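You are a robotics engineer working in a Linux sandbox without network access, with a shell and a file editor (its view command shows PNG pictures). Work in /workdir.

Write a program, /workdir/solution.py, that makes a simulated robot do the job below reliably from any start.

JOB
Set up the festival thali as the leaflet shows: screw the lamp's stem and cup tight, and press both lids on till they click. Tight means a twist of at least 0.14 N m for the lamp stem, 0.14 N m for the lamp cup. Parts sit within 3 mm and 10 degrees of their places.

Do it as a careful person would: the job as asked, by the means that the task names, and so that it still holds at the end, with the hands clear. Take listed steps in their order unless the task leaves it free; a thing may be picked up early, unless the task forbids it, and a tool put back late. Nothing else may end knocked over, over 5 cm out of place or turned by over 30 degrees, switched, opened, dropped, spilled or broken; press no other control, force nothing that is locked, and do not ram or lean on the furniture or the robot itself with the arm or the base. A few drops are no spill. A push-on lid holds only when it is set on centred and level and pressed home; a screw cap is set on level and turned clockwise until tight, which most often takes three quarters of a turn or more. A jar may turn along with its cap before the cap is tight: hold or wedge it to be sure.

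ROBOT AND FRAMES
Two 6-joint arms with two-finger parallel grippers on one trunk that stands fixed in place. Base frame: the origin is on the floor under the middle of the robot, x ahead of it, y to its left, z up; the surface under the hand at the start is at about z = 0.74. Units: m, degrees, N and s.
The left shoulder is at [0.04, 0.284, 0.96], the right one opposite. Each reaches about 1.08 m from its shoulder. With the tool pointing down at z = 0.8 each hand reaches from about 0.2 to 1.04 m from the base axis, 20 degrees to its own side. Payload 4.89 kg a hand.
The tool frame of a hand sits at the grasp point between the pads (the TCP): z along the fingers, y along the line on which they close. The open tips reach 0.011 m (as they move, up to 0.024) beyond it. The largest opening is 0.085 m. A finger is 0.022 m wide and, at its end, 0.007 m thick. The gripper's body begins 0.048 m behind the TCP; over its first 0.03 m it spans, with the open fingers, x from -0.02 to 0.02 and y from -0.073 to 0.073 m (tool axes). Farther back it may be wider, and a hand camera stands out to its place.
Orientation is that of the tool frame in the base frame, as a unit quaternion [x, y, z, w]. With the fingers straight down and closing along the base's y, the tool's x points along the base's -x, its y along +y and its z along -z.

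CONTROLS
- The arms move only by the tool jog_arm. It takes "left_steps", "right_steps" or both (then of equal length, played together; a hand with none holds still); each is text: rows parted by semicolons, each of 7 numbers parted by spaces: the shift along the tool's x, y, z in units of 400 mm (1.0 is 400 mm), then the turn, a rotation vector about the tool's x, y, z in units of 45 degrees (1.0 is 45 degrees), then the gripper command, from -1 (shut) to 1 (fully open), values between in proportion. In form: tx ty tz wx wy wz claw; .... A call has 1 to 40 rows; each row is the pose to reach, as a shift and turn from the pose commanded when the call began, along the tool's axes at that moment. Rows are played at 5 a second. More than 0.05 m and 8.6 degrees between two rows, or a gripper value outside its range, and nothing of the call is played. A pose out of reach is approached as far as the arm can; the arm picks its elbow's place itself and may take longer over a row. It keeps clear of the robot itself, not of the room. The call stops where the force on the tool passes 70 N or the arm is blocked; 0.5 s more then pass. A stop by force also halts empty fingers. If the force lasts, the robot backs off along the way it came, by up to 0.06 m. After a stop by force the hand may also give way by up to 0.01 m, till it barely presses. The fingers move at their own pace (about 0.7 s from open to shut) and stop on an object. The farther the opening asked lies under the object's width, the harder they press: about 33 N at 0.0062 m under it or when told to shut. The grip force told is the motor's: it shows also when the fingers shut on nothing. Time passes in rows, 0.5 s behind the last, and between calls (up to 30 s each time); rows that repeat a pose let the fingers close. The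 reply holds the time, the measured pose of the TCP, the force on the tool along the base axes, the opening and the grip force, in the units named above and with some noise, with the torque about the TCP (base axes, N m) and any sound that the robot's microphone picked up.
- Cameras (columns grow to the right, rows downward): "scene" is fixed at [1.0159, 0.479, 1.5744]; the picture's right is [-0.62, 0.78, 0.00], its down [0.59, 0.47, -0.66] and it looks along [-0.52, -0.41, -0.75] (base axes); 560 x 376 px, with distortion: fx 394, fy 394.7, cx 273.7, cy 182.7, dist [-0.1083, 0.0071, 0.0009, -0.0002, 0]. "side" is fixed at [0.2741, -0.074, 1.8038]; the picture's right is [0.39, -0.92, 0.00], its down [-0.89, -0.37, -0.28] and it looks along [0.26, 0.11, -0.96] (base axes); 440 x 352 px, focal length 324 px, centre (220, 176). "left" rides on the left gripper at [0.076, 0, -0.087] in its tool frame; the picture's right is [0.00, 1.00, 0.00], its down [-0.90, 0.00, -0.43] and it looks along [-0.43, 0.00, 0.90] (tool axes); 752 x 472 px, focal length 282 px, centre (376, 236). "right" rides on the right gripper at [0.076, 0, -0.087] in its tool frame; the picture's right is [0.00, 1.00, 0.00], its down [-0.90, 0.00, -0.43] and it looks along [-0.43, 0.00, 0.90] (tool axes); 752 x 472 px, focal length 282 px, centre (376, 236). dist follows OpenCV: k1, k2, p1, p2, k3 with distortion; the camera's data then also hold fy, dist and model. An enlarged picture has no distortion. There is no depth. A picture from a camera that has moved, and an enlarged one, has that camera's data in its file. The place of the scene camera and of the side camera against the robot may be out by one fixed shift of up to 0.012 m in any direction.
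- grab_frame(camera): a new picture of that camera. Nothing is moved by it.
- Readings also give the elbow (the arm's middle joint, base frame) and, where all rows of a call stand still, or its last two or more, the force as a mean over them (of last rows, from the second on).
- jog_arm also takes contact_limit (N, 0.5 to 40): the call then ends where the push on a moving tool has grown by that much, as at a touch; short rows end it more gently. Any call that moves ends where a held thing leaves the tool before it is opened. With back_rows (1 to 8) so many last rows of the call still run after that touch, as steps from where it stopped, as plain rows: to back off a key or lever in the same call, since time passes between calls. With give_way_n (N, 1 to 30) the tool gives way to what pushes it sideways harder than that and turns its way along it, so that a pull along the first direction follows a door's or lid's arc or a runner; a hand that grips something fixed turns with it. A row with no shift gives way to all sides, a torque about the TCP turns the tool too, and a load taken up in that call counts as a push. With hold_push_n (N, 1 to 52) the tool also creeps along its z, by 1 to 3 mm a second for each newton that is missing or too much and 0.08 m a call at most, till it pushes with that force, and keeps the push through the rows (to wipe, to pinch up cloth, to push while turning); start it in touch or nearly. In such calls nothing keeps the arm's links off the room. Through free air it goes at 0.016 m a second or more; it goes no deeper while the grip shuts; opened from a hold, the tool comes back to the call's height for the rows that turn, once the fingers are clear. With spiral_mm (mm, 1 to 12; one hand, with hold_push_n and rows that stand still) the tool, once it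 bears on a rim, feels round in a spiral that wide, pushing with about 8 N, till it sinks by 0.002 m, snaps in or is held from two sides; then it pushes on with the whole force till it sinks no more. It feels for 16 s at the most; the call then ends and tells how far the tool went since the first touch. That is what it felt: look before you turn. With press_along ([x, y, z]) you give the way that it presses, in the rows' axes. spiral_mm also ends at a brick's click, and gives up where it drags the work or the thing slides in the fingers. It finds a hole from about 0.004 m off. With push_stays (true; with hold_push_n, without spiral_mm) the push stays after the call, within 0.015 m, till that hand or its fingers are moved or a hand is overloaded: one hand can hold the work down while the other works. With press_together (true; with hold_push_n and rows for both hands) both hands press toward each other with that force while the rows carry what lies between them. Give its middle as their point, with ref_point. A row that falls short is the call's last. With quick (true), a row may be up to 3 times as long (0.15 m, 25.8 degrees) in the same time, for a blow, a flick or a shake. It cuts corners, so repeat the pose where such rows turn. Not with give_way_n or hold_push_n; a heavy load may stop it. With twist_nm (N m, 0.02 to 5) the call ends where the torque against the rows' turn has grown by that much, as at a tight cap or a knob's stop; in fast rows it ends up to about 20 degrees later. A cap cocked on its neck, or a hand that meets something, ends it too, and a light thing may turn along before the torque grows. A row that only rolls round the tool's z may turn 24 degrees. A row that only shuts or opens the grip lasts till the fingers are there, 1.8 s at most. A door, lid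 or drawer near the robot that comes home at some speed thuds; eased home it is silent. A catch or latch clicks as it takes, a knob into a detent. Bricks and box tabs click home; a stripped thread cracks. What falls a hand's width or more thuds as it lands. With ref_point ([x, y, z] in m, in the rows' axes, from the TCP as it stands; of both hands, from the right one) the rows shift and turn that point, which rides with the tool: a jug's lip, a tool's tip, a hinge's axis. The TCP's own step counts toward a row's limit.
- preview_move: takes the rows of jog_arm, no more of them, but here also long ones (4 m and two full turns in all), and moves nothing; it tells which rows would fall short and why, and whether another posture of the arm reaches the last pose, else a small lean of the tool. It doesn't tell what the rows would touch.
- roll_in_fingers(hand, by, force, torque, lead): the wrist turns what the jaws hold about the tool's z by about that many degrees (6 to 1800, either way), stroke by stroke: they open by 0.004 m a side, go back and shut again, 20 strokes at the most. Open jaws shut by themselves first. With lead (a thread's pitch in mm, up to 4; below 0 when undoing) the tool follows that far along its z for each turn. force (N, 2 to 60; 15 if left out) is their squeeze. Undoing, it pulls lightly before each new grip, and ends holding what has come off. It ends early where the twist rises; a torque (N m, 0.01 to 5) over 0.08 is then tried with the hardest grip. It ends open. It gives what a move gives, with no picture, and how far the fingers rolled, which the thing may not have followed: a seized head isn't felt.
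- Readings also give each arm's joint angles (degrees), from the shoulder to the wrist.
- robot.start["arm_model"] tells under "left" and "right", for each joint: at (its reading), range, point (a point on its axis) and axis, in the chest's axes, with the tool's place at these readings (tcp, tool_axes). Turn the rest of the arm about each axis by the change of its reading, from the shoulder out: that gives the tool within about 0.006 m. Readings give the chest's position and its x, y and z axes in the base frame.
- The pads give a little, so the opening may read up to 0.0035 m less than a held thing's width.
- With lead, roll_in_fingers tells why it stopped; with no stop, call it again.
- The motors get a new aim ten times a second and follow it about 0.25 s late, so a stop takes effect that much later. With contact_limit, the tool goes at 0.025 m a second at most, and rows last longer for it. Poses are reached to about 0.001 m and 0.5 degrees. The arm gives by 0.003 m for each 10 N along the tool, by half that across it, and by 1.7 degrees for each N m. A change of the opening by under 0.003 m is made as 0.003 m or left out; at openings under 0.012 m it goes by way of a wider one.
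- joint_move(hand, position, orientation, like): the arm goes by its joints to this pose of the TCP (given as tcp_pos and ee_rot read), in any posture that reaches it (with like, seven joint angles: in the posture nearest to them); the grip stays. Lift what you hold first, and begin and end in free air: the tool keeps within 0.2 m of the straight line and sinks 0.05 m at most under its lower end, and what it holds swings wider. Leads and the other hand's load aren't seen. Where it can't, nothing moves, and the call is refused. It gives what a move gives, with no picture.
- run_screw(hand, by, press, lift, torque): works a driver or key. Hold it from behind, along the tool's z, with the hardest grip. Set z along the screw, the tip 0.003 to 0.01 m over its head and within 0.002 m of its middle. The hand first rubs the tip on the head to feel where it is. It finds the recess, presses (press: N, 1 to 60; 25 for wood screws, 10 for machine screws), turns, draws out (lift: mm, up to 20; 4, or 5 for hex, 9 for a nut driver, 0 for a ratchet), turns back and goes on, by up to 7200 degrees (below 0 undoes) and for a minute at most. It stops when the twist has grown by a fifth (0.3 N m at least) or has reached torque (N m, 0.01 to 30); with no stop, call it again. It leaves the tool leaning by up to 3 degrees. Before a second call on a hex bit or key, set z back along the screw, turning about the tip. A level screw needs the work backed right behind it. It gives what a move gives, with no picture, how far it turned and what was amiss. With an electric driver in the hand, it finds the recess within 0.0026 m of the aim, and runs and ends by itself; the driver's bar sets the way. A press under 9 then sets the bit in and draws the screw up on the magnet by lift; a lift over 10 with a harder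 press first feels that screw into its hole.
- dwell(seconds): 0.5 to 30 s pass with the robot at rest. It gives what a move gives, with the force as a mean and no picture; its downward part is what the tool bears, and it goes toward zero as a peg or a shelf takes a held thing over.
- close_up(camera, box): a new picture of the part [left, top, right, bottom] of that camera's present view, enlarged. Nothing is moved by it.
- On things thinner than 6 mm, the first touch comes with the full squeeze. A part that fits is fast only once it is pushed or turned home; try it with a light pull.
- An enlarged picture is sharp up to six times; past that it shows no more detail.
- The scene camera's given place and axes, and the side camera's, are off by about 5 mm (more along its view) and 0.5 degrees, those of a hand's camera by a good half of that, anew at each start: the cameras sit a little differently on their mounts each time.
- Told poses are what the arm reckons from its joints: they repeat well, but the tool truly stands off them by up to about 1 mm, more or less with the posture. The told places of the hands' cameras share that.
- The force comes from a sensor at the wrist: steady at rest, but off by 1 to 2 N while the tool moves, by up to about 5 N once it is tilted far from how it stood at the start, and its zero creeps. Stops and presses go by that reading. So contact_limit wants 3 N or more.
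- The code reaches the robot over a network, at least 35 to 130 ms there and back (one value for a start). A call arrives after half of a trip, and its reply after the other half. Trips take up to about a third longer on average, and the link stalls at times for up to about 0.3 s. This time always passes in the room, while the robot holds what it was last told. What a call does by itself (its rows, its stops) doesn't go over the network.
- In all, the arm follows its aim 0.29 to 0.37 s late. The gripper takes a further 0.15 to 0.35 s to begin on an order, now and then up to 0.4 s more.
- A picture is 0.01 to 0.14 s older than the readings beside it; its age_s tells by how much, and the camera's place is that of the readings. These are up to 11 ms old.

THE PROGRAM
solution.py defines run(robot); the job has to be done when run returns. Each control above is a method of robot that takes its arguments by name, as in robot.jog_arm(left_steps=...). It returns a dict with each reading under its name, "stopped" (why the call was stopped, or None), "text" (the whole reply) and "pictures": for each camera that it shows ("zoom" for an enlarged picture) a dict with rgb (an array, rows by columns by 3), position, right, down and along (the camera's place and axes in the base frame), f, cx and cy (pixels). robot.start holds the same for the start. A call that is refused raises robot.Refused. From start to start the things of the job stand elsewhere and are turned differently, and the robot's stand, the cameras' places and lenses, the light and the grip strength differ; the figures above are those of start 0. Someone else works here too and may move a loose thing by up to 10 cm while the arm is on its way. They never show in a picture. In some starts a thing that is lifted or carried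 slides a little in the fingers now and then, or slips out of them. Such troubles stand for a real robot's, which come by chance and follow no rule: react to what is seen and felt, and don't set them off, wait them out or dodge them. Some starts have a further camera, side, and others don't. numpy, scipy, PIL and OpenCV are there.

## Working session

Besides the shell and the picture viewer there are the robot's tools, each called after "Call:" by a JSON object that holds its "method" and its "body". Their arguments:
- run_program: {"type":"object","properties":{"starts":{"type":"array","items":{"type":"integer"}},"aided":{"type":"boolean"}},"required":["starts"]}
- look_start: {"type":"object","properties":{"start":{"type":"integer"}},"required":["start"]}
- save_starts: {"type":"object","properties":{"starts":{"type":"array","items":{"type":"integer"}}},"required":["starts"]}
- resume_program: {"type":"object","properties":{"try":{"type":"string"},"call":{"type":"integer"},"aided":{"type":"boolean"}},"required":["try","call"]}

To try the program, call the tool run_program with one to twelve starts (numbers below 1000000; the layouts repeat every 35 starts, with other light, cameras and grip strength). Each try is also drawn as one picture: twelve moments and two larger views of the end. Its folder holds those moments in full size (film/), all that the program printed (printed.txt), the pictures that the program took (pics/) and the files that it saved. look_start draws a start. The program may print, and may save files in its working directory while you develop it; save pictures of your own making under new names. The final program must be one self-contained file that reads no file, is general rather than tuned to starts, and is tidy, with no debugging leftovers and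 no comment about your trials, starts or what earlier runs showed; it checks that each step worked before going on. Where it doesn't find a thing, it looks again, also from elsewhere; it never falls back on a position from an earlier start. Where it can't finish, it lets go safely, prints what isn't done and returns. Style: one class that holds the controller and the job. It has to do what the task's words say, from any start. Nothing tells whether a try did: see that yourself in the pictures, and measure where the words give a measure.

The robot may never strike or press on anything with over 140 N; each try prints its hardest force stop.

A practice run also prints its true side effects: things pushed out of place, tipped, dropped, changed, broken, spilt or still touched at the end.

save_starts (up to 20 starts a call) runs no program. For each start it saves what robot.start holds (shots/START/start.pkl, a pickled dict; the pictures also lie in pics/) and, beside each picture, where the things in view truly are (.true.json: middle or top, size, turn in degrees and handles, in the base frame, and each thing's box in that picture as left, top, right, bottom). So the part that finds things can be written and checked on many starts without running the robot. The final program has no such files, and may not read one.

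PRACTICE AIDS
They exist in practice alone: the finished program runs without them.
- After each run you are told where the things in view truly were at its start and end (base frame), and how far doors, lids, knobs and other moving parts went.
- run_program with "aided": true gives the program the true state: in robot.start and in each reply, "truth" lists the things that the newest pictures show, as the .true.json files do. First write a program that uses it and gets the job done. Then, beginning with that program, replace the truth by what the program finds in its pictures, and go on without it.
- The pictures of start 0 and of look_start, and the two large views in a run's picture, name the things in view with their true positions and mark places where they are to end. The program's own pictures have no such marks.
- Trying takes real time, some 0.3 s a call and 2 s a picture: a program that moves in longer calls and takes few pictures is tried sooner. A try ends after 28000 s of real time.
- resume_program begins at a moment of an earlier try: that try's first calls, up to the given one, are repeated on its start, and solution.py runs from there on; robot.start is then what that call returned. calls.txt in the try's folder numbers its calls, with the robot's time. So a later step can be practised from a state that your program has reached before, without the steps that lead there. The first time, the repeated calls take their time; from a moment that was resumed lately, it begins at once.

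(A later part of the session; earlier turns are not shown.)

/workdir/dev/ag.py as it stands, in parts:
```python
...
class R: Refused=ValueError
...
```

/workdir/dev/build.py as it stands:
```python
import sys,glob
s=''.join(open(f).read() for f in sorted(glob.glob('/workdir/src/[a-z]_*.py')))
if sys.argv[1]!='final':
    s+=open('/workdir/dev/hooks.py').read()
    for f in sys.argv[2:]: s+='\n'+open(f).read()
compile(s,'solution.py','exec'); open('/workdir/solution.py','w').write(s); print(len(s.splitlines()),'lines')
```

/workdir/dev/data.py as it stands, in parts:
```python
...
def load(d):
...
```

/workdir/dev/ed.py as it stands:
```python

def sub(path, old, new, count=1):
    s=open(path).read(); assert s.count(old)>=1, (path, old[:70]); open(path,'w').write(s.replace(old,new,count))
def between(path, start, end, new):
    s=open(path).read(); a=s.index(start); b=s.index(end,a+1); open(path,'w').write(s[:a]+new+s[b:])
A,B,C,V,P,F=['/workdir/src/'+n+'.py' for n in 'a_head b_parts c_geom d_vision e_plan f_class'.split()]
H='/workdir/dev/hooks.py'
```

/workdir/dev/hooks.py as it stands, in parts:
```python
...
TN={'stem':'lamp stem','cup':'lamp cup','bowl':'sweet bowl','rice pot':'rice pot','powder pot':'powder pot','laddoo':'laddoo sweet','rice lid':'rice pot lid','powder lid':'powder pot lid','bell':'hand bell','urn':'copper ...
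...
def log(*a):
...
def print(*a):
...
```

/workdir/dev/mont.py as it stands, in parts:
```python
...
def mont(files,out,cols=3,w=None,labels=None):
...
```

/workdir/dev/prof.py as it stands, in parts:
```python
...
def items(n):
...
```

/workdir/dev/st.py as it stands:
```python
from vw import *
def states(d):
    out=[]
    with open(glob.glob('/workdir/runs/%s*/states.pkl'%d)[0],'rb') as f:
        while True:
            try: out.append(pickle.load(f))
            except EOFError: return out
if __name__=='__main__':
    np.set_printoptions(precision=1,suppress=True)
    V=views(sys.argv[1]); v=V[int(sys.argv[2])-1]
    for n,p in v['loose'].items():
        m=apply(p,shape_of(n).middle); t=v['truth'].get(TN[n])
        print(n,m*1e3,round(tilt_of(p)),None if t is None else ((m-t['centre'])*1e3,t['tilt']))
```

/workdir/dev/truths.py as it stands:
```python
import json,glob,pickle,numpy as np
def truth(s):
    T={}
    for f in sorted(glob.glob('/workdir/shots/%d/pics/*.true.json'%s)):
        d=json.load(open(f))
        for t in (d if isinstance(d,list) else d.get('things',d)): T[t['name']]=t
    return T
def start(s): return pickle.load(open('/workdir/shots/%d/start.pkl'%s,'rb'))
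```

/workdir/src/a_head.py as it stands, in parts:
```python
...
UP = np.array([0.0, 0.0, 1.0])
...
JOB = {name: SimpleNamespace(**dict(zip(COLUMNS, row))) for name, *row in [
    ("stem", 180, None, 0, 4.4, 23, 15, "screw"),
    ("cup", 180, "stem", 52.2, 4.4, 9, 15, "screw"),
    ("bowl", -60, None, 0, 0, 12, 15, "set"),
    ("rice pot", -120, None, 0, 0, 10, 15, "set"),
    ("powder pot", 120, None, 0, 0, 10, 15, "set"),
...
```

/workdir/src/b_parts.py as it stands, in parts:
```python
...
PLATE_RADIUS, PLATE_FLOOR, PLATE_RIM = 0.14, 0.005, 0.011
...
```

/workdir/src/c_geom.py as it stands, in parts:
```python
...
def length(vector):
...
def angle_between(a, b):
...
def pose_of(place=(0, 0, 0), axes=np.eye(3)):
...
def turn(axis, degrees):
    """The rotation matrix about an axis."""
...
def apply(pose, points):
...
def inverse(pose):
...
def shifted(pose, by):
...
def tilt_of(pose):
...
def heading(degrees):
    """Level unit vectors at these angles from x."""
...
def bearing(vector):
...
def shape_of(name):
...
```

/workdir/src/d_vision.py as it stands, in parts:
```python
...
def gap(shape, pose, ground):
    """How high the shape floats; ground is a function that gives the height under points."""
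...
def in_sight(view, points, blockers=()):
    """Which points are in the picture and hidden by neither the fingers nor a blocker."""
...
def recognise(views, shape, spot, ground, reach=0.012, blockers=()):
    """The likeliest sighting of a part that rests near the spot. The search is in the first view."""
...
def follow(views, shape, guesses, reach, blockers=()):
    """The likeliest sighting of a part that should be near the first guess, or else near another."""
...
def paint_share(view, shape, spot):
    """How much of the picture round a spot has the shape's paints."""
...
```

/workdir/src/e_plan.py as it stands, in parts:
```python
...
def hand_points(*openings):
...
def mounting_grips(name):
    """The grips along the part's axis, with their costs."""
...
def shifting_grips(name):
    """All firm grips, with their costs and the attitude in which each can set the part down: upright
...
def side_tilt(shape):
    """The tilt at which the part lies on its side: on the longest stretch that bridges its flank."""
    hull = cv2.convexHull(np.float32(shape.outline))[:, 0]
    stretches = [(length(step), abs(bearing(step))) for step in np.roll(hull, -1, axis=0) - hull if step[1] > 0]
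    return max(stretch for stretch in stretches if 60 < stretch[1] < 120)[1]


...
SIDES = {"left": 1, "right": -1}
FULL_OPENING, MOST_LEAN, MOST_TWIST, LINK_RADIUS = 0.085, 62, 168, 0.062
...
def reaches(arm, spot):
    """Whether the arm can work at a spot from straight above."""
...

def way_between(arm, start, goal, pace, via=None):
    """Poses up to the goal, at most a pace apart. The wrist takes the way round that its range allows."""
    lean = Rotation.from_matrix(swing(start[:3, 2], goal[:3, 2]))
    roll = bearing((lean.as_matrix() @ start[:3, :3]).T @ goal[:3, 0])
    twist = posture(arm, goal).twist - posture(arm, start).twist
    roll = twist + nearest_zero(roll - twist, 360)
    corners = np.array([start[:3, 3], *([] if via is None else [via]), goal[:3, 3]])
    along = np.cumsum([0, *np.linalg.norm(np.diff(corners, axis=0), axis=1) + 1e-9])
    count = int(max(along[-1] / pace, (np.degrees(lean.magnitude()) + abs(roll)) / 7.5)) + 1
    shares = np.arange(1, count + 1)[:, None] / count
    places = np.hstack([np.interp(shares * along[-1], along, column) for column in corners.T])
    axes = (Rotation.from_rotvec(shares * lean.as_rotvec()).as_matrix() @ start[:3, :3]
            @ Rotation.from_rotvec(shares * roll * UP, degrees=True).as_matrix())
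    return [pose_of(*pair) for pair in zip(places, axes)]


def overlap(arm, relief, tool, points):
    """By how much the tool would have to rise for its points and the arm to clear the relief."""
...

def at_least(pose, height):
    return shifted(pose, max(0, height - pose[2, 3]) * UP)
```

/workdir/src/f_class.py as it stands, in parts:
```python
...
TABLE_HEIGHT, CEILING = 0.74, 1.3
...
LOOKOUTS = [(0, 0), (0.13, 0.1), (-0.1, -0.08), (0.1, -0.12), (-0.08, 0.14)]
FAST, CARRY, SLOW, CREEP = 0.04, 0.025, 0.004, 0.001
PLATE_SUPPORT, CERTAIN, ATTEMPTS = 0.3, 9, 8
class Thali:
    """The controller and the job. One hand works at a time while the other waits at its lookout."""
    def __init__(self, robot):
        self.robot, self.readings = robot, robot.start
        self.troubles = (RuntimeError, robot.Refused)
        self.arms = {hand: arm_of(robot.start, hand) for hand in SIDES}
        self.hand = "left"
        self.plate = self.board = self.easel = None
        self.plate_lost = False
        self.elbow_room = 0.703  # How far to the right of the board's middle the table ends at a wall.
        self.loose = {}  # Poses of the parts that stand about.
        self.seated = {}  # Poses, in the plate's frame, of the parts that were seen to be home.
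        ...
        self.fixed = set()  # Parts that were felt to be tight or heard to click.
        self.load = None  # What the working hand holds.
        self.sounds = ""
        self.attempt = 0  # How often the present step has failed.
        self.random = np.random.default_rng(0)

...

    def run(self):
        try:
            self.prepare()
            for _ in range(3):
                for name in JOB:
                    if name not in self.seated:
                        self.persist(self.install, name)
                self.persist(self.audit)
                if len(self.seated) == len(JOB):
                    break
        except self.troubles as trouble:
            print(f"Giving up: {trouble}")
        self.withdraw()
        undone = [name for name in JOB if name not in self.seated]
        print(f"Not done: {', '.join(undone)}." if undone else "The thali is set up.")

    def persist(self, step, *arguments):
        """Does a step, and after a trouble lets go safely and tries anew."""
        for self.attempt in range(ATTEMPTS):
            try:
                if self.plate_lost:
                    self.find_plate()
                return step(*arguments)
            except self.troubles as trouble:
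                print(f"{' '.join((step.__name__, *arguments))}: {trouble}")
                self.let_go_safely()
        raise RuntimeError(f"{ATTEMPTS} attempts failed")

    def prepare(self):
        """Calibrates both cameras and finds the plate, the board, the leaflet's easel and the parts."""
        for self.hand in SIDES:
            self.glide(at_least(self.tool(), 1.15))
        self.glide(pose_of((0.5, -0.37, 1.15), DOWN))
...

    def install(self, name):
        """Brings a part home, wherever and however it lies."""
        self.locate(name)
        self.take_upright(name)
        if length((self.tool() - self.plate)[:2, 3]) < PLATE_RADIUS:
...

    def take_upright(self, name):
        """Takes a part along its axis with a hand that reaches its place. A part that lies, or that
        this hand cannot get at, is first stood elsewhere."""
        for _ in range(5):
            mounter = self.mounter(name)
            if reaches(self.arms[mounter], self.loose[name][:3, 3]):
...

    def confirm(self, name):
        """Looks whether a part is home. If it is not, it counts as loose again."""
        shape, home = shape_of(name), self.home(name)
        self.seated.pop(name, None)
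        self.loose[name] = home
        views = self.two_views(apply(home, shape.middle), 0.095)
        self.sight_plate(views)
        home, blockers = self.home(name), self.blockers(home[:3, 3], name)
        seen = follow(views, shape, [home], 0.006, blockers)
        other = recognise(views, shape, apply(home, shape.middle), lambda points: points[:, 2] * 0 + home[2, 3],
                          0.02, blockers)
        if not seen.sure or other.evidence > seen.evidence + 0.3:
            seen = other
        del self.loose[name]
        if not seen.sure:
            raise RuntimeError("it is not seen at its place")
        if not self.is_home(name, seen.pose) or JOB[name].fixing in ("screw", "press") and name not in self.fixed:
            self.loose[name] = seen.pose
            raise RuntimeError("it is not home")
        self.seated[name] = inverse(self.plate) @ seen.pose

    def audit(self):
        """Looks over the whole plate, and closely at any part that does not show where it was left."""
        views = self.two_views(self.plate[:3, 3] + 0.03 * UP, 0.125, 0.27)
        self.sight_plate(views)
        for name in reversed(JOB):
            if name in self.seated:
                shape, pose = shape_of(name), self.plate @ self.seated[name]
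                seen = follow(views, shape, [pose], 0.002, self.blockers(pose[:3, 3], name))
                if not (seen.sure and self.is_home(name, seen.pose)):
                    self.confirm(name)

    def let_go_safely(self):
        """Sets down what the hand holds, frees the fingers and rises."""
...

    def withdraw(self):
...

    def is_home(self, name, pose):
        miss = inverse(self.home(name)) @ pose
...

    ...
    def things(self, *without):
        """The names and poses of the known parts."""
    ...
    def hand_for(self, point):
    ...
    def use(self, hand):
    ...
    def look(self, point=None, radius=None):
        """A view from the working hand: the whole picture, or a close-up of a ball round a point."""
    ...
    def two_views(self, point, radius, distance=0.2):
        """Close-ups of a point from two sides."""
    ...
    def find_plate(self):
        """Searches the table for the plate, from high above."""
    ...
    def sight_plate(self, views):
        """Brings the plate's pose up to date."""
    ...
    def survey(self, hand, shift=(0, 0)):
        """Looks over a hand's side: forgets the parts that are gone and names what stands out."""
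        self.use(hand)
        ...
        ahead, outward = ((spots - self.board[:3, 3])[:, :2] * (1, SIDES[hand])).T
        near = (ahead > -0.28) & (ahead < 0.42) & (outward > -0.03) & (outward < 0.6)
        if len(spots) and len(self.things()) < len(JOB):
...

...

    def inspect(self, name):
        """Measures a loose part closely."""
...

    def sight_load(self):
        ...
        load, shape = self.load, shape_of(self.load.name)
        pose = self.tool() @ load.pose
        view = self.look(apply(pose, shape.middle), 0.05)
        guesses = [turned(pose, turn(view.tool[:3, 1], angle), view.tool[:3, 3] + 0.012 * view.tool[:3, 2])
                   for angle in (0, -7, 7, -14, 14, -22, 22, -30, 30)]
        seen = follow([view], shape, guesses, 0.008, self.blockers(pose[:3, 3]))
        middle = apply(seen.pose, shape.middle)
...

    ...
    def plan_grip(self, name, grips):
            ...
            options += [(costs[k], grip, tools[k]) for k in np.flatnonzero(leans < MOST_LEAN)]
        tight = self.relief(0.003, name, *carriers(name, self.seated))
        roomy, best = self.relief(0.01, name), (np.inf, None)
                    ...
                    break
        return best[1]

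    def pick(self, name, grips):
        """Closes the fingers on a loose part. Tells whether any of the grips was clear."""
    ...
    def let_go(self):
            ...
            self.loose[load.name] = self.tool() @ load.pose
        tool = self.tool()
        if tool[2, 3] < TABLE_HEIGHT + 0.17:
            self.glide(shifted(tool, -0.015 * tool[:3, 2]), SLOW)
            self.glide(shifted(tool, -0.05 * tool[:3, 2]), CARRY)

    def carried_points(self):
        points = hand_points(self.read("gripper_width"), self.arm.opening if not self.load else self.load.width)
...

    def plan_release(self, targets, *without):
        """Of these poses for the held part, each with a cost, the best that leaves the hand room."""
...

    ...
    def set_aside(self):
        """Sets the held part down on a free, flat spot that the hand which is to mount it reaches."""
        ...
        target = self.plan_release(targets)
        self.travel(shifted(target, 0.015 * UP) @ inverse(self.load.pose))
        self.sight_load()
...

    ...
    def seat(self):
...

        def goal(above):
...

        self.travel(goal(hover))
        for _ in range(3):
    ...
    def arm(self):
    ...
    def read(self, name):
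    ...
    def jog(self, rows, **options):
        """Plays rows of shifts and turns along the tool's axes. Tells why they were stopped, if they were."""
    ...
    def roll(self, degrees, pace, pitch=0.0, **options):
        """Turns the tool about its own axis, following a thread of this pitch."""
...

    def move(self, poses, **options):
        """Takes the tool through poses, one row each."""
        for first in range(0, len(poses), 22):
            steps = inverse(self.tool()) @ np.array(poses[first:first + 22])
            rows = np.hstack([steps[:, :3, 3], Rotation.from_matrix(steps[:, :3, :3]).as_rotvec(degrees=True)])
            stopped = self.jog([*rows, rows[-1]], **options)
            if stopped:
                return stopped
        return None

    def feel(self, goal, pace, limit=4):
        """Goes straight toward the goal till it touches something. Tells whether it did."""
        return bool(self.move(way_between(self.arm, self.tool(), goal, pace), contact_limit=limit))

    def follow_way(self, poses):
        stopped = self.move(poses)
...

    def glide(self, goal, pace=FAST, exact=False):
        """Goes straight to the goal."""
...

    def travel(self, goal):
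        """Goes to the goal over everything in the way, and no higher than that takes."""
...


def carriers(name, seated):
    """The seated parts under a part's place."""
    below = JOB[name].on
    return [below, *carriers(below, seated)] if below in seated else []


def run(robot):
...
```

```bash
cd /workdir/dev; python3 - <<'EOF'
from ed import *
# ---- ways
sub(P,'def way_between(arm, start, goal, pace, via=None):','def way_between(arm, start, goal, pace, vias=()):')
sub(P,'corners = np.array([start[:3, 3], *([] if via is None else [via]), goal[:3, 3]])','corners = np.array([start[:3, 3], *vias, goal[:3, 3]])')
between(F,'    def move(self, poses','    def feel(','''    def move(self, poses, **options):
        """Takes the tool through poses, one row each. A load is checked every few rows."""
        chunk = 5 if self.load and length((poses[-1] - self.tool())[:3, 3]) > 0.03 else 22
        for first in range(0, len(poses), chunk):
            steps = inverse(self.tool()) @ np.array(poses[first:first + chunk])
            rows = np.hstack([steps[:, :3, 3], Rotation.from_matrix(steps[:, :3, :3]).as_rotvec(degrees=True)])
            stopped = self.jog([*rows, rows[-1]], **options)
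            if stopped:
                return stopped
        return None

''')
between(F,'    def follow_way(','    def glide(','''    def follow_way(self, poses, **options):
        """Goes through the poses. An arm that is blocked goes back a little and keeps off the wall."""
        start = self.tool()
        stopped = self.move(poses, **options)
        if stopped and "blocked" in stopped:
            self.elbow_room -= 0.015
            passed = [start, *poses][:np.argmin([length(pose - self.tool()) for pose in poses]) + 1]
            self.move(way_between(self.arm, self.tool(), passed[-2:][0], CARRY))
        miss = inverse(poses[-1]) @ self.tool()
        if stopped or length(miss[:3, 3]) > 0.008 or tilt_of(miss) > 4:
            raise RuntimeError(stopped or "the arm fell short")

''')
between(F,'    def travel(self, goal):','\n\ndef carriers','''    def detours(self, goal):
        """Lists of points by which the way to the goal may lead: none, one on the board, or round the plate."""
        start, routes = self.tool(), [[]]
        if length((goal - start)[:2, 3]) > 0.1:
            grid = product((-0.12, -0.04, 0.04, 0.12), np.linspace(-0.36, 0.36, 9), [0])
            routes += [[spot] for spot in apply(self.board, list(grid))]
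            entry = bearing((goal - self.plate)[:2, 3])
            routes += [self.plate[:3, 3] + 0.175 * heading(entry + step * np.arange(count, -1, -1))
                       for step, count in product((-35, 35), range(5 * bool(self.load)))]
        return [[np.append(spot[:2], (start[2, 3] + goal[2, 3]) / 2) for spot in route] for route in routes]

    def travel(self, goal):
        """Takes the empty hand to the goal, over everything in the way and no higher than that takes."""
        start, relief, best = self.tool(), self.relief(0.018), (np.inf, None, None)
        points = hand_points(self.read("gripper_width"), self.arm.opening)
        for vias in self.detours(goal):
            poses = [start, *way_between(self.arm, start, goal, 0.015, vias)]
            toll, level = 0.2 * stretches(poses).sum() + 0.005 * len(vias), min(start[2, 3], goal[2, 3])
            for height in heights_needed(self.arm, relief, poses, points):
                level = max(level, height)
                if level + toll > best[0]:
                    break
            best = min(best, (level + toll, level, vias), key=lambda option: option[0])
        _, level, vias = best
        if level is None or level > CEILING:
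            raise RuntimeError("there is no clear way")
        corners = [start, at_least(start, level), at_least(goal, level), goal]
        vias = [np.append(via[:2], (corners[1][2, 3] + corners[2][2, 3]) / 2) for via in vias]
        legs = [way_between(self.arm, a, b, FAST, through)
                for a, b, through in zip(corners, corners[1:], ((), vias, ())) if length(a - b) > 1e-4]
        if legs:
            self.follow_way([pose for leg in legs for pose in (*leg, leg[-1])][:-1])

    def carry(self, goal):
        """Takes the load to the goal: slowly, low, and if it can neither over the plate nor along the
        table's edge."""
        start, relief, options = self.tool(), self.relief(0.014), []
        points = np.vstack([hand_points(self.load.width), apply(self.load.pose, shape_of(self.load.name).cloud)])
        for vias in self.detours(goal):
            poses = np.array([start, *way_between(self.arm, start, goal, 0.015, vias)])
            needs = np.array([*heights_needed(self.arm, relief, poses, points)]) + 0.008
            needs[[0, -1]] = np.maximum(needs[[0, -1]], poses[[0, -1], 2, 3])
            apart = abs(np.subtract.outer(*[np.arange(len(poses))] * 2))
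            poses[:, 2, 3] = np.max(needs - 0.012 * np.maximum(apart - 1, 0), axis=1)
            if poses[:, 2, 3].max() < CEILING:
                foot = (poses @ self.load.pose)[1:, :3, 3] - self.plate[:3, 3]
                risk = 0.05 + foot[:, 2] + 0.12 * (np.hypot(*foot.T[:2]) < PLATE_RADIUS) + 0.15 * (foot[:, 0] < -0.16)
                options.append((risk @ stretches(poses), poses))
        if not options:
            raise RuntimeError("there is no clear way")
        poses = min(options, key=lambda option: option[0])[1]
        way = [*way_between(self.arm, start, poses[0], 0.015), *poses[1:], *way_between(self.arm, poses[-1], goal, 0.015)]
        self.follow_way(way, contact_limit=5 + angle_between(start[:3, 2], goal[:3, 2]) / 10)
''')
between(F,'    def carried_points','    def plan_release','')
sub(F,'self.travel(shifted(target, 0.015 * UP) @ inverse(self.load.pose))','self.carry(shifted(target, 0.015 * UP) @ inverse(self.load.pose))')
sub(F,'self.travel(goal(hover))','self.carry(goal(hover))')
sub(P,'def at_least(','''def heights_needed(arm, relief, poses, points):
    """For each pose of a way, the height at which the tool clears the relief. An arm that begins in
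    an awkward posture may leave it."""
    for number, pose in enumerate(poses):
        height = pose[2, 3] + overlap(arm, relief, pose, points)
        yield height if height < CEILING or number > 2 else poses[0][2, 3] + 0.03


def stretches(poses):
    return np.linalg.norm(np.diff(np.array(poses)[:, :3, 3], axis=0), axis=1)


def at_least(''')
sub(P,'''    stretches = [(length(step), abs(bearing(step))) for step in np.roll(hull, -1, axis=0) - hull if step[1] > 0]
    return max(stretch for stretch in stretches if 60 < stretch[1] < 120)[1]''','''    bridges = [(length(step), abs(bearing(step))) for step in np.roll(hull, -1, axis=0) - hull if step[1] > 0]
    return max(bridge for bridge in bridges if 60 < bridge[1] < 120)[1]''')
sub(P,'on the longest stretch that bridges its flank','on the longest line that bridges its flank')
# ---- slips
sub(F,'''            self.load = None
            raise RuntimeError("it slipped out of the fingers")''','''            pose = self.tool() @ load.pose
            self.loose[load.name] = shifted(pose, -gap(shape_of(load.name), pose, self.ground) * UP)
            self.load, self.upset = None, True
            self.grip(load.width + 0.009)
            raise RuntimeError("it slipped out of the fingers")''')
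# ---- grips
between(F,'        tight = self.relief(0.003, name, *carriers','        return best[1]\n\n    def pick','''        tight, snug = (self.relief(margin, name, *carriers(name, self.seated)) for margin in (0.0012, 0.003))
        roomy, best = self.relief(0.01, name), (np.inf, None)
        for cost, grip, tool in sorted(options, key=lambda option: option[0]):
            if cost > best[0]:
                break
            way = [shifted(tool, -back * tool[:3, 2]) for back in (0, 0.02, 0.045, 0.07)]
            for relief, spare, penalty in ((tight, 0.005, 5), (snug, 0.009, 0.6), (snug, 0.018, 0)):
                opening = min(grip.width + spare, FULL_OPENING)
                hand = hand_points(grip.width, opening)
                if any(overlap(self.arm, relief, step, hand) > 0 for step in way):
                    break
                penalty += 0.8 * (overlap(self.arm, roomy, shifted(tool, 0.005 * UP), hand) > 0)
                best = min(best, (cost + penalty, (grip, tool, opening)), key=lambda pair: pair[0])
''')
between(F,'    def run(self):','    def prepare(','''    def run(self):
        try:
            self.prepare()
            for _ in range(4 * len(JOB)):
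                if self.upset or self.undone():
                    self.persist(self.advance)
        except self.troubles as trouble:
            print(f"Giving up: {trouble}")
        self.withdraw()
        print(f"Not done: {', '.join(self.undone())}." if self.undone() else "The thali is set up.")

    def persist(self, step, *arguments):
        """Does a step, and after a trouble lets go safely and tries anew."""
        for self.attempt in range(ATTEMPTS):
            try:
                if self.plate_lost:
                    self.find_plate()
                return step(*arguments)
            except self.troubles as trouble:
                print(f"{self.task}: {trouble}")
                self.let_go_safely()
        raise RuntimeError(f"{ATTEMPTS} attempts failed")

    def advance(self):
        """Installs the next part. After a part has fallen, and after the last, looks over the plate."""
        if self.upset:
            self.audit()
        if self.undone():
            self.install(self.undone()[0])
            self.upset = not self.undone()

''')
sub(F,'''        self.sounds = ""
        self.attempt''','''        self.upset = False  # Whether the plate has to be looked over.
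        self.task, self.sounds = "preparing", ""
        self.attempt''')
sub(F,'''        self.locate(name)
        self.take_upright(name)''','''        self.task = name
        self.locate(name)
        self.take_upright(name)''')
between(F,'        for _ in range(5):\n            mounter','    def confirm(','''        stuck = False
        for _ in range(6):
            mounter, spot = self.mounter(name), self.loose[name][:3, 3]
            if not stuck and reaches(self.arms[mounter], spot):
                self.use(mounter)
            self.inspect(name)
            upright = self.pick(name, mounting_grips(name))
            if upright and self.hand == self.mounter(name):
                return
            if upright or self.pick(name, shifting_grips(name)):
                self.set_aside()
                stuck = False
            elif stuck or abs(spot[1] - self.board[1, 3]) > 0.25:
                raise RuntimeError("no grip is clear")
            else:
                self.use(next(hand for hand in SIDES if hand != self.hand))
                stuck = True
        raise RuntimeError("it does not stay upright")

''')
between(F,'    def confirm(','    def let_go_safely','''    def confirm(self, name):
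        """Looks whether a part is home. If it is not, it counts as loose again."""
        self.task, home = name, self.home(name)
        views = self.two_views(apply(home, shape_of(name).middle), 0.095)
        self.sight_plate(views)
        seen = self.sight_at_home(views, name)
        self.seated.pop(name, None)
        self.loose.pop(name, None)
        if not seen.sure:
            self.upset = True
            raise RuntimeError("it is not seen at its place")
        if not self.is_home(name, seen.pose) or JOB[name].fixing in ("screw", "press") and name not in self.fixed:
            self.loose[name], self.evidence[name] = seen.pose, CERTAIN
            raise RuntimeError("it is not home")
        self.seated[name] = inverse(self.plate) @ seen.pose

    def audit(self):
        """Looks over the whole plate, and closely at any part that does not show where it was left. A
        part that is covered is vouched for by the part on it."""
        self.task = "looking over the plate"
        views = self.two_views(self.plate[:3, 3] + 0.03 * UP, 0.125, 0.27)
        self.sight_plate(views)
        for name in reversed(JOB):
            if name in self.seated and (shape_of(name).leaves or not self.is_covered(name)):
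                pose = self.plate @ self.seated[name]
                seen = follow(views, shape_of(name), [pose], 0.002, self.blockers(pose[:3, 3], name))
                if not (seen.sure and self.is_home(name, seen.pose)):
                    self.confirm(name)
        self.upset = False

''')
sub(F,'''    def is_home(self''','''    def undone(self):
        return [name for name in JOB if name not in self.seated]

    def is_covered(self, name):
        foot = (self.plate @ self.seated[name])[:3, 3]
        return any(pose[2, 3] > foot[2] + 0.002 for _, pose in self.blockers(foot, name, within=0.02))

    def is_home(self''')
between(F,'        near = (ahead > -0.28)','    def inspect(','''        near = (ahead > -0.21) & (ahead < 0.42) & (outward > -0.03) & (outward < 0.68)
        spots = spots[near & in_sight(view, spots)][:14] if len(spots) else spots
        if len(self.things()) < len(JOB):
            self.identify(spots)
        return spots

    def identify(self, spots):
        """Tries the parts at these spots. A sighting replaces a weaker one of the same part."""
        known = {name: self.evidence[name] if name in self.loose else 0 for name in self.undone()}
        sightings = []
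        for spot in spots:
            view = self.look(spot, 0.064)
            sightings += [(name, recognise([view], shape_of(name), spot, self.ground, 0.014, self.blockers(spot)))
                          for name in known if known[name] < CERTAIN and paint_share(view, shape_of(name), spot) > 0.12]
        for name, sighting in sorted(sightings, key=lambda pair: -pair[1].evidence):
            if sighting.evidence > known[name] and self.is_credible(name, sighting):
                self.loose[name] = sighting.pose
                known[name] = self.evidence[name] = sighting.evidence

    def is_credible(self, name, sighting):
        """Whether a sighting is good enough, and not of some other known part."""
        middle = apply(sighting.pose, shape_of(name).middle)
        return sighting.sure and sighting.paint > 0.1 and all(
            length(apply(pose, shape_of(other).middle) - middle) > 0.024 for other, pose in self.things(name).items())

    def sight_at_home(self, views, name):
        """The likeliest sighting of a part at its place, be it seated or askew."""
        shape, home = shape_of(name), self.home(name)
        blockers = self.blockers(home[:3, 3], name)
        seen = follow(views, shape, [home], 0.006, blockers)
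        askew = recognise(views, shape, apply(home, shape.middle), lambda points: points[:, 2] * 0 + home[2, 3],
                          0.02, blockers)
        return seen if seen.sure and askew.evidence < seen.evidence + 0.3 else askew

    def adopt(self, name, sightings):
        """Takes the best of these sightings for a lost part, if any is good."""
        best = max(sightings, key=lambda sighting: sighting.evidence * sighting.sure, default=None)
        if best and best.sure and best.evidence > 0.4:
            self.loose[name], self.evidence[name] = best.pose, best.evidence

    def search_plate(self, name):
        """Looks for a part that may have fallen on the plate."""
        shape, middle = shape_of(name), self.plate[:3, 3] + 0.015 * UP
        views = self.two_views(middle, 0.17, 0.3)
        self.sight_plate(views)
        spots = [middle + (x, y, 0) for x, y in product(np.linspace(-0.15, 0.15, 11), repeat=2) if np.hypot(x, y) < 0.16]
        shares = [max(paint_share(view, shape, spot) for view in views) for spot in spots]
        sightings = [recognise(views, shape, spot, self.ground, 0.018, self.blockers(spot))
                     for spot, share in zip(spots, shares) if share > 0.08]
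        self.adopt(name, [self.sight_at_home(views, name)] + [seen for seen in sightings if self.is_credible(name, seen)])

    def search_closely(self, name, spots):
        """Looks from near by at spots where something stands out that could not be named."""
        for spot in spots[:4]:
            if name not in self.loose and not self.blockers(spot, within=0.02):
                views = self.two_views(spot, 0.07)
                seen = recognise(views, shape_of(name), spot, self.ground, 0.02, self.blockers(spot))
                self.adopt(name, [seen] * self.is_credible(name, seen))

    def locate(self, name):
        """Finds a part and makes the hand on its side the working one."""
        first = self.hand_for(self.loose[name][:3, 3]) if name in self.loose else self.hand
        shifts = np.roll(LOOKOUTS, -(self.attempt // 2), axis=0)
        for number, (shift, hand) in enumerate(product(shifts, sorted(SIDES, key=lambda hand: hand != first))):
            spots = self.survey(hand, shift)
            if name not in self.loose and number in (1, 7):
                self.search_plate(name)
            if name not in self.loose and number in (4, 5):
                self.search_closely(name, spots)
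            if name in self.loose:
                return self.use(self.hand_for(self.loose[name][:3, 3]))
        raise RuntimeError("it is not found")

''')
sub(F,'''        """Looks over a hand's side: forgets the parts that are gone and names what stands out."""''','''        """Looks over a hand's side: forgets the parts that are gone, and names what stands out. Gives
        the spots where something did."""''')
sub(F,'''        tool = self.tool()
        if tool[2, 3] < TABLE_HEIGHT + 0.17:
''','''        tool = self.tool()
        if tool[2, 3] < TABLE_HEIGHT + 0.17 and (load or self.fingers_are_low()):
''') if False else None
EOF
grep -n "LOOKOUTS =" ../src/f_class.py; python3 build.py dev
```

```text
30:LOOKOUTS = [(0, 0), (0.13, 0.1), (-0.1, -0.08), (0.1, -0.12), (-0.08, 0.14)]
1960 lines
```

```bash
cd /workdir/dev; python3 - <<'EOF'
from ed import *
sub(F,'''        tool = self.tool()
        if tool[2, 3] < TABLE_HEIGHT + 0.17:
''','''        tool = self.tool()
        hand = apply(tool, hand_points(self.read("gripper_width")))
        if self.board is not None and (self.relief(0.015)(hand) > hand[:, 2]).any():
''')
sub(F,'LOOKOUTS = [(0, 0), (0.13, 0.1), (-0.1, -0.08), (0.1, -0.12), (-0.08, 0.14)]','LOOKOUTS = [(0, 0), (0.13, 0.07), (-0.1, -0.08), (0.1, -0.12), (-0.08, 0.1)]')
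EOF
cat > t.py <<'EOF'
from ag import *
import re
np.set_printoptions(precision=1,suppress=True)
for run,names in (('019_start48',['stem','cup']),('019_start66',['urn','tea light']),('019_start47',['cup','bowl','powder pot','bell','laddoo']),('019_start37',['bell','urn']),('019_start38',['bell'])):
    V=views(run); log=open(glob.glob('/workdir/runs/%s*/log.txt'%run)[0]).read()
    c=int(re.search(r'^ *(\d+) .*search_plate',log,re.M)[1]); ds=[d for d in V if d['call']>c][:2]
    s=[x for x in states(run) if x[0]<=c][-1][1]; r=R(); r.start=start(19); X=Thali(r); vars(X).update(s); d=ds[0]
    X.loose,X.seated,X.plate,X.load=dict(d['loose']),dict(d['seated']),d['plate'],None
    if run=='019_start48': X.plate=s['plate']@pose_of((.001,-.03,0),turn(UP,6.8))
    X.two_views=lambda *a:[mk(d) for d in ds[::-1]]
    for n in names:
        X.loose.pop(n,None); t0=time.time(); seen=[]
        ad=Thali.adopt; X.adopt=lambda name,ss:(seen.extend(ss),ad(X,name,ss))
        X.search_plate(n); t=d['truth'][TN[n]]
        print(run,n,'%.0fs'%(time.time()-t0),n in X.loose,[('%.2f %.2f %.2f'%(q.edges,q.paint,q.evidence),round(length(apply(q.pose,shape_of(n).middle)-t['centre'])*1e3)) for q in sorted(seen,key=lambda q:-q.evidence)[:4] if q.sure],flush=True)
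EOF
python3 t.py
```

```text
019_start48 stem 49s True [('0.58 1.51 0.98', 1), ('0.58 1.53 0.98', 1), ('0.58 1.50 0.97', 1), ('0.57 1.51 0.96', 1)]
019_start48 cup 31s False []
019_start66 urn 60s False []
019_start66 tea light 10s False []
019_start47 cup 36s False []
019_start47 bowl 10s False []
019_start47 powder pot 40s False []
019_start47 bell 48s False []
019_start47 laddoo 29s False []
019_start37 bell 53s True [('0.53 1.33 0.73', 1), ('0.43 1.36 0.70', 0), ('0.42 1.37 0.69', 0), ('0.43 1.33 0.69', 0)]
019_start37 urn 64s False []
019_start38 bell 47s True [('0.51 1.36 0.86', 1), ('0.50 1.37 0.84', 1), ('0.48 1.40 0.82', 1), ('0.50 1.41 0.75', 1)]
```

```bash
cd /workdir/dev; cat > t2.py <<'EOF'
from ag import *
import re
np.set_printoptions(precision=1,suppress=True)
run='019_start66'; V=views(run); log=open(glob.glob('/workdir/runs/%s*/log.txt'%run)[0]).read()
c=int(re.search(r'^ *(\d+) .*search_plate',log,re.M)[1]); ds=[d for d in V if d['call']>c][:2]
s=[x for x in states(run) if x[0]<=c][-1][1]; r=R(); r.start=start(19); X=Thali(r); vars(X).update(s); d=ds[0]
X.loose,X.seated,X.plate,X.load=dict(d['loose']),dict(d['seated']),d['plate'],None
vs=[mk(d) for d in ds[::-1]]; t=np.array(d['truth']['copper urn']['centre']); ims=[]
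for order in (vs,vs[::-1]):
  for off in ((0,0,0),(.012,.012,-.013)):
    q=recognise(order,shape_of('urn'),t+off,X.ground,.018,X.blockers(t)); print(q.edges,q.paint,q.evidence,(apply(q.pose,shape_of('urn').middle)-t)*1e3,tilt_of(q.pose))
for v in vs: ims.append(np.uint8(v.rgb))
mont(ims,'/tmp/m.png',2,600,['0','1'])
import cProfile,pstats
cProfile.run("recognise(vs,shape_of('urn'),t,X.ground,.018,X.blockers(t))",'/tmp/p'); pstats.Stats('/tmp/p').sort_stats('cumtime').print_stats(14)
EOF
python3 t2.py | cut -c1-150
```

```text
0.022650480855831937 -1.7729872277336969 -0.5373461083235145 [ 12.8 -27.4   0. ] 0.0
0.023292315366632045 -1.4870363823608437 -1.2037640787364372 [31.  -5.2  0. ] 0.0
0.6506606307932472 1.4631765957927523 1.052322225432403 [-1.1  2.1  0.4] 0.0
0.6597490935384431 1.4260344780640837 1.053627823507683 [-1.1  2.1  0.4] 0.0
Sun Jan  3 09:01:15 2027    /tmp/p

         186462 function calls in 0.764 seconds

   Ordered by: cumulative time
   List reduced from 262 to 14 due to restriction <14>

   ncalls  tottime  percall  cumtime  percall filename:lineno(function)
        1    0.000    0.000    0.763    0.763 {built-in method builtins.exec}
        1    0.000    0.000    0.763    0.763 <string>:1(<module>)
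        1    0.001    0.001    0.763    0.763 /workdir/src/d_vision.py:287(recognise)
        2    0.154    0.077    0.453    0.226 /workdir/src/d_vision.py:236(sweep)
        8    0.000    0.000    0.257    0.032 /workdir/src/d_vision.py:295(fitted)
       68    0.001    0.000    0.189    0.003 /workdir/src/d_vision.py:127(model_edges)
        9    0.004    0.000    0.182    0.020 /workdir/src/d_vision.py:169(refine)
      100    0.067    0.001    0.164    0.002 /workdir/src/c_geom.py:198(edges_seen)
      625    0.160    0.000    0.160    0.000 {method 'take' of 'numpy.ndarray' objects}
       84    0.001    0.000    0.095    0.001 /workdir/src/d_vision.py:117(in_sight)
        8    0.000    0.000    0.088    0.011 /workdir/src/d_vision.py:219(judge)
      316    0.058    0.000    0.084    0.000 /workdir/src/c_geom.py:179(hidden_by_shape)
     6792    0.079    0.000    0.079    0.000 {method 'reduce' of 'numpy.ufunc' objects}
       84    0.008    0.000    0.049    0.001 /workdir/src/c_geom.py:299(hidden_by_hand)
```

View /tmp/m.png

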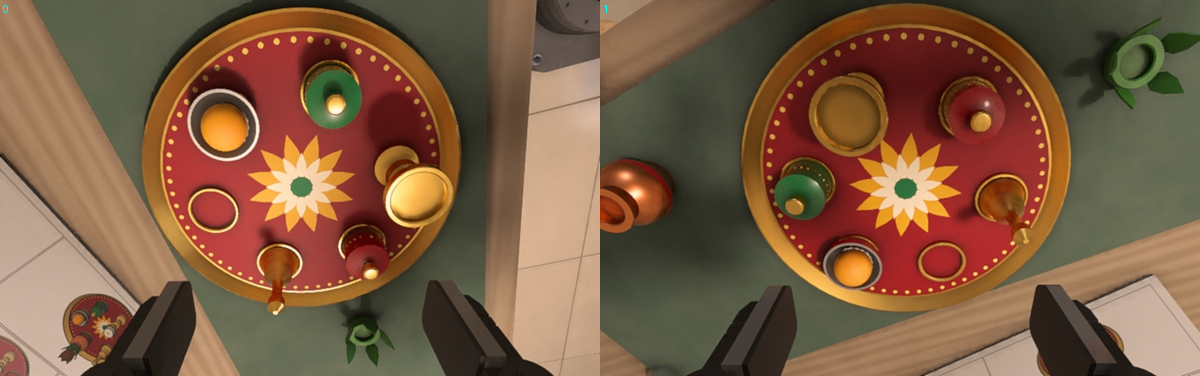

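```bash
cd /workdir/dev; sed -i "s/for run,names in .*/for run,names in (('019_start66',['urn']),):/; s/c=int(re.search(r'^ \*(\\\\d+) .\*search_plate',log,re.M)\[1\])/c=632/" t.py; grep -n "c=" t.py | head -3; python3 t.py; python3 build.py dev
```

```text
6:    c=632; ds=[d for d in V if d['call']>c][:2]
019_start66 urn 63s True [('0.56 1.50 1.54', 2), ('0.56 1.48 1.51', 2), ('0.55 1.48 1.49', 2)]
1961 lines
```

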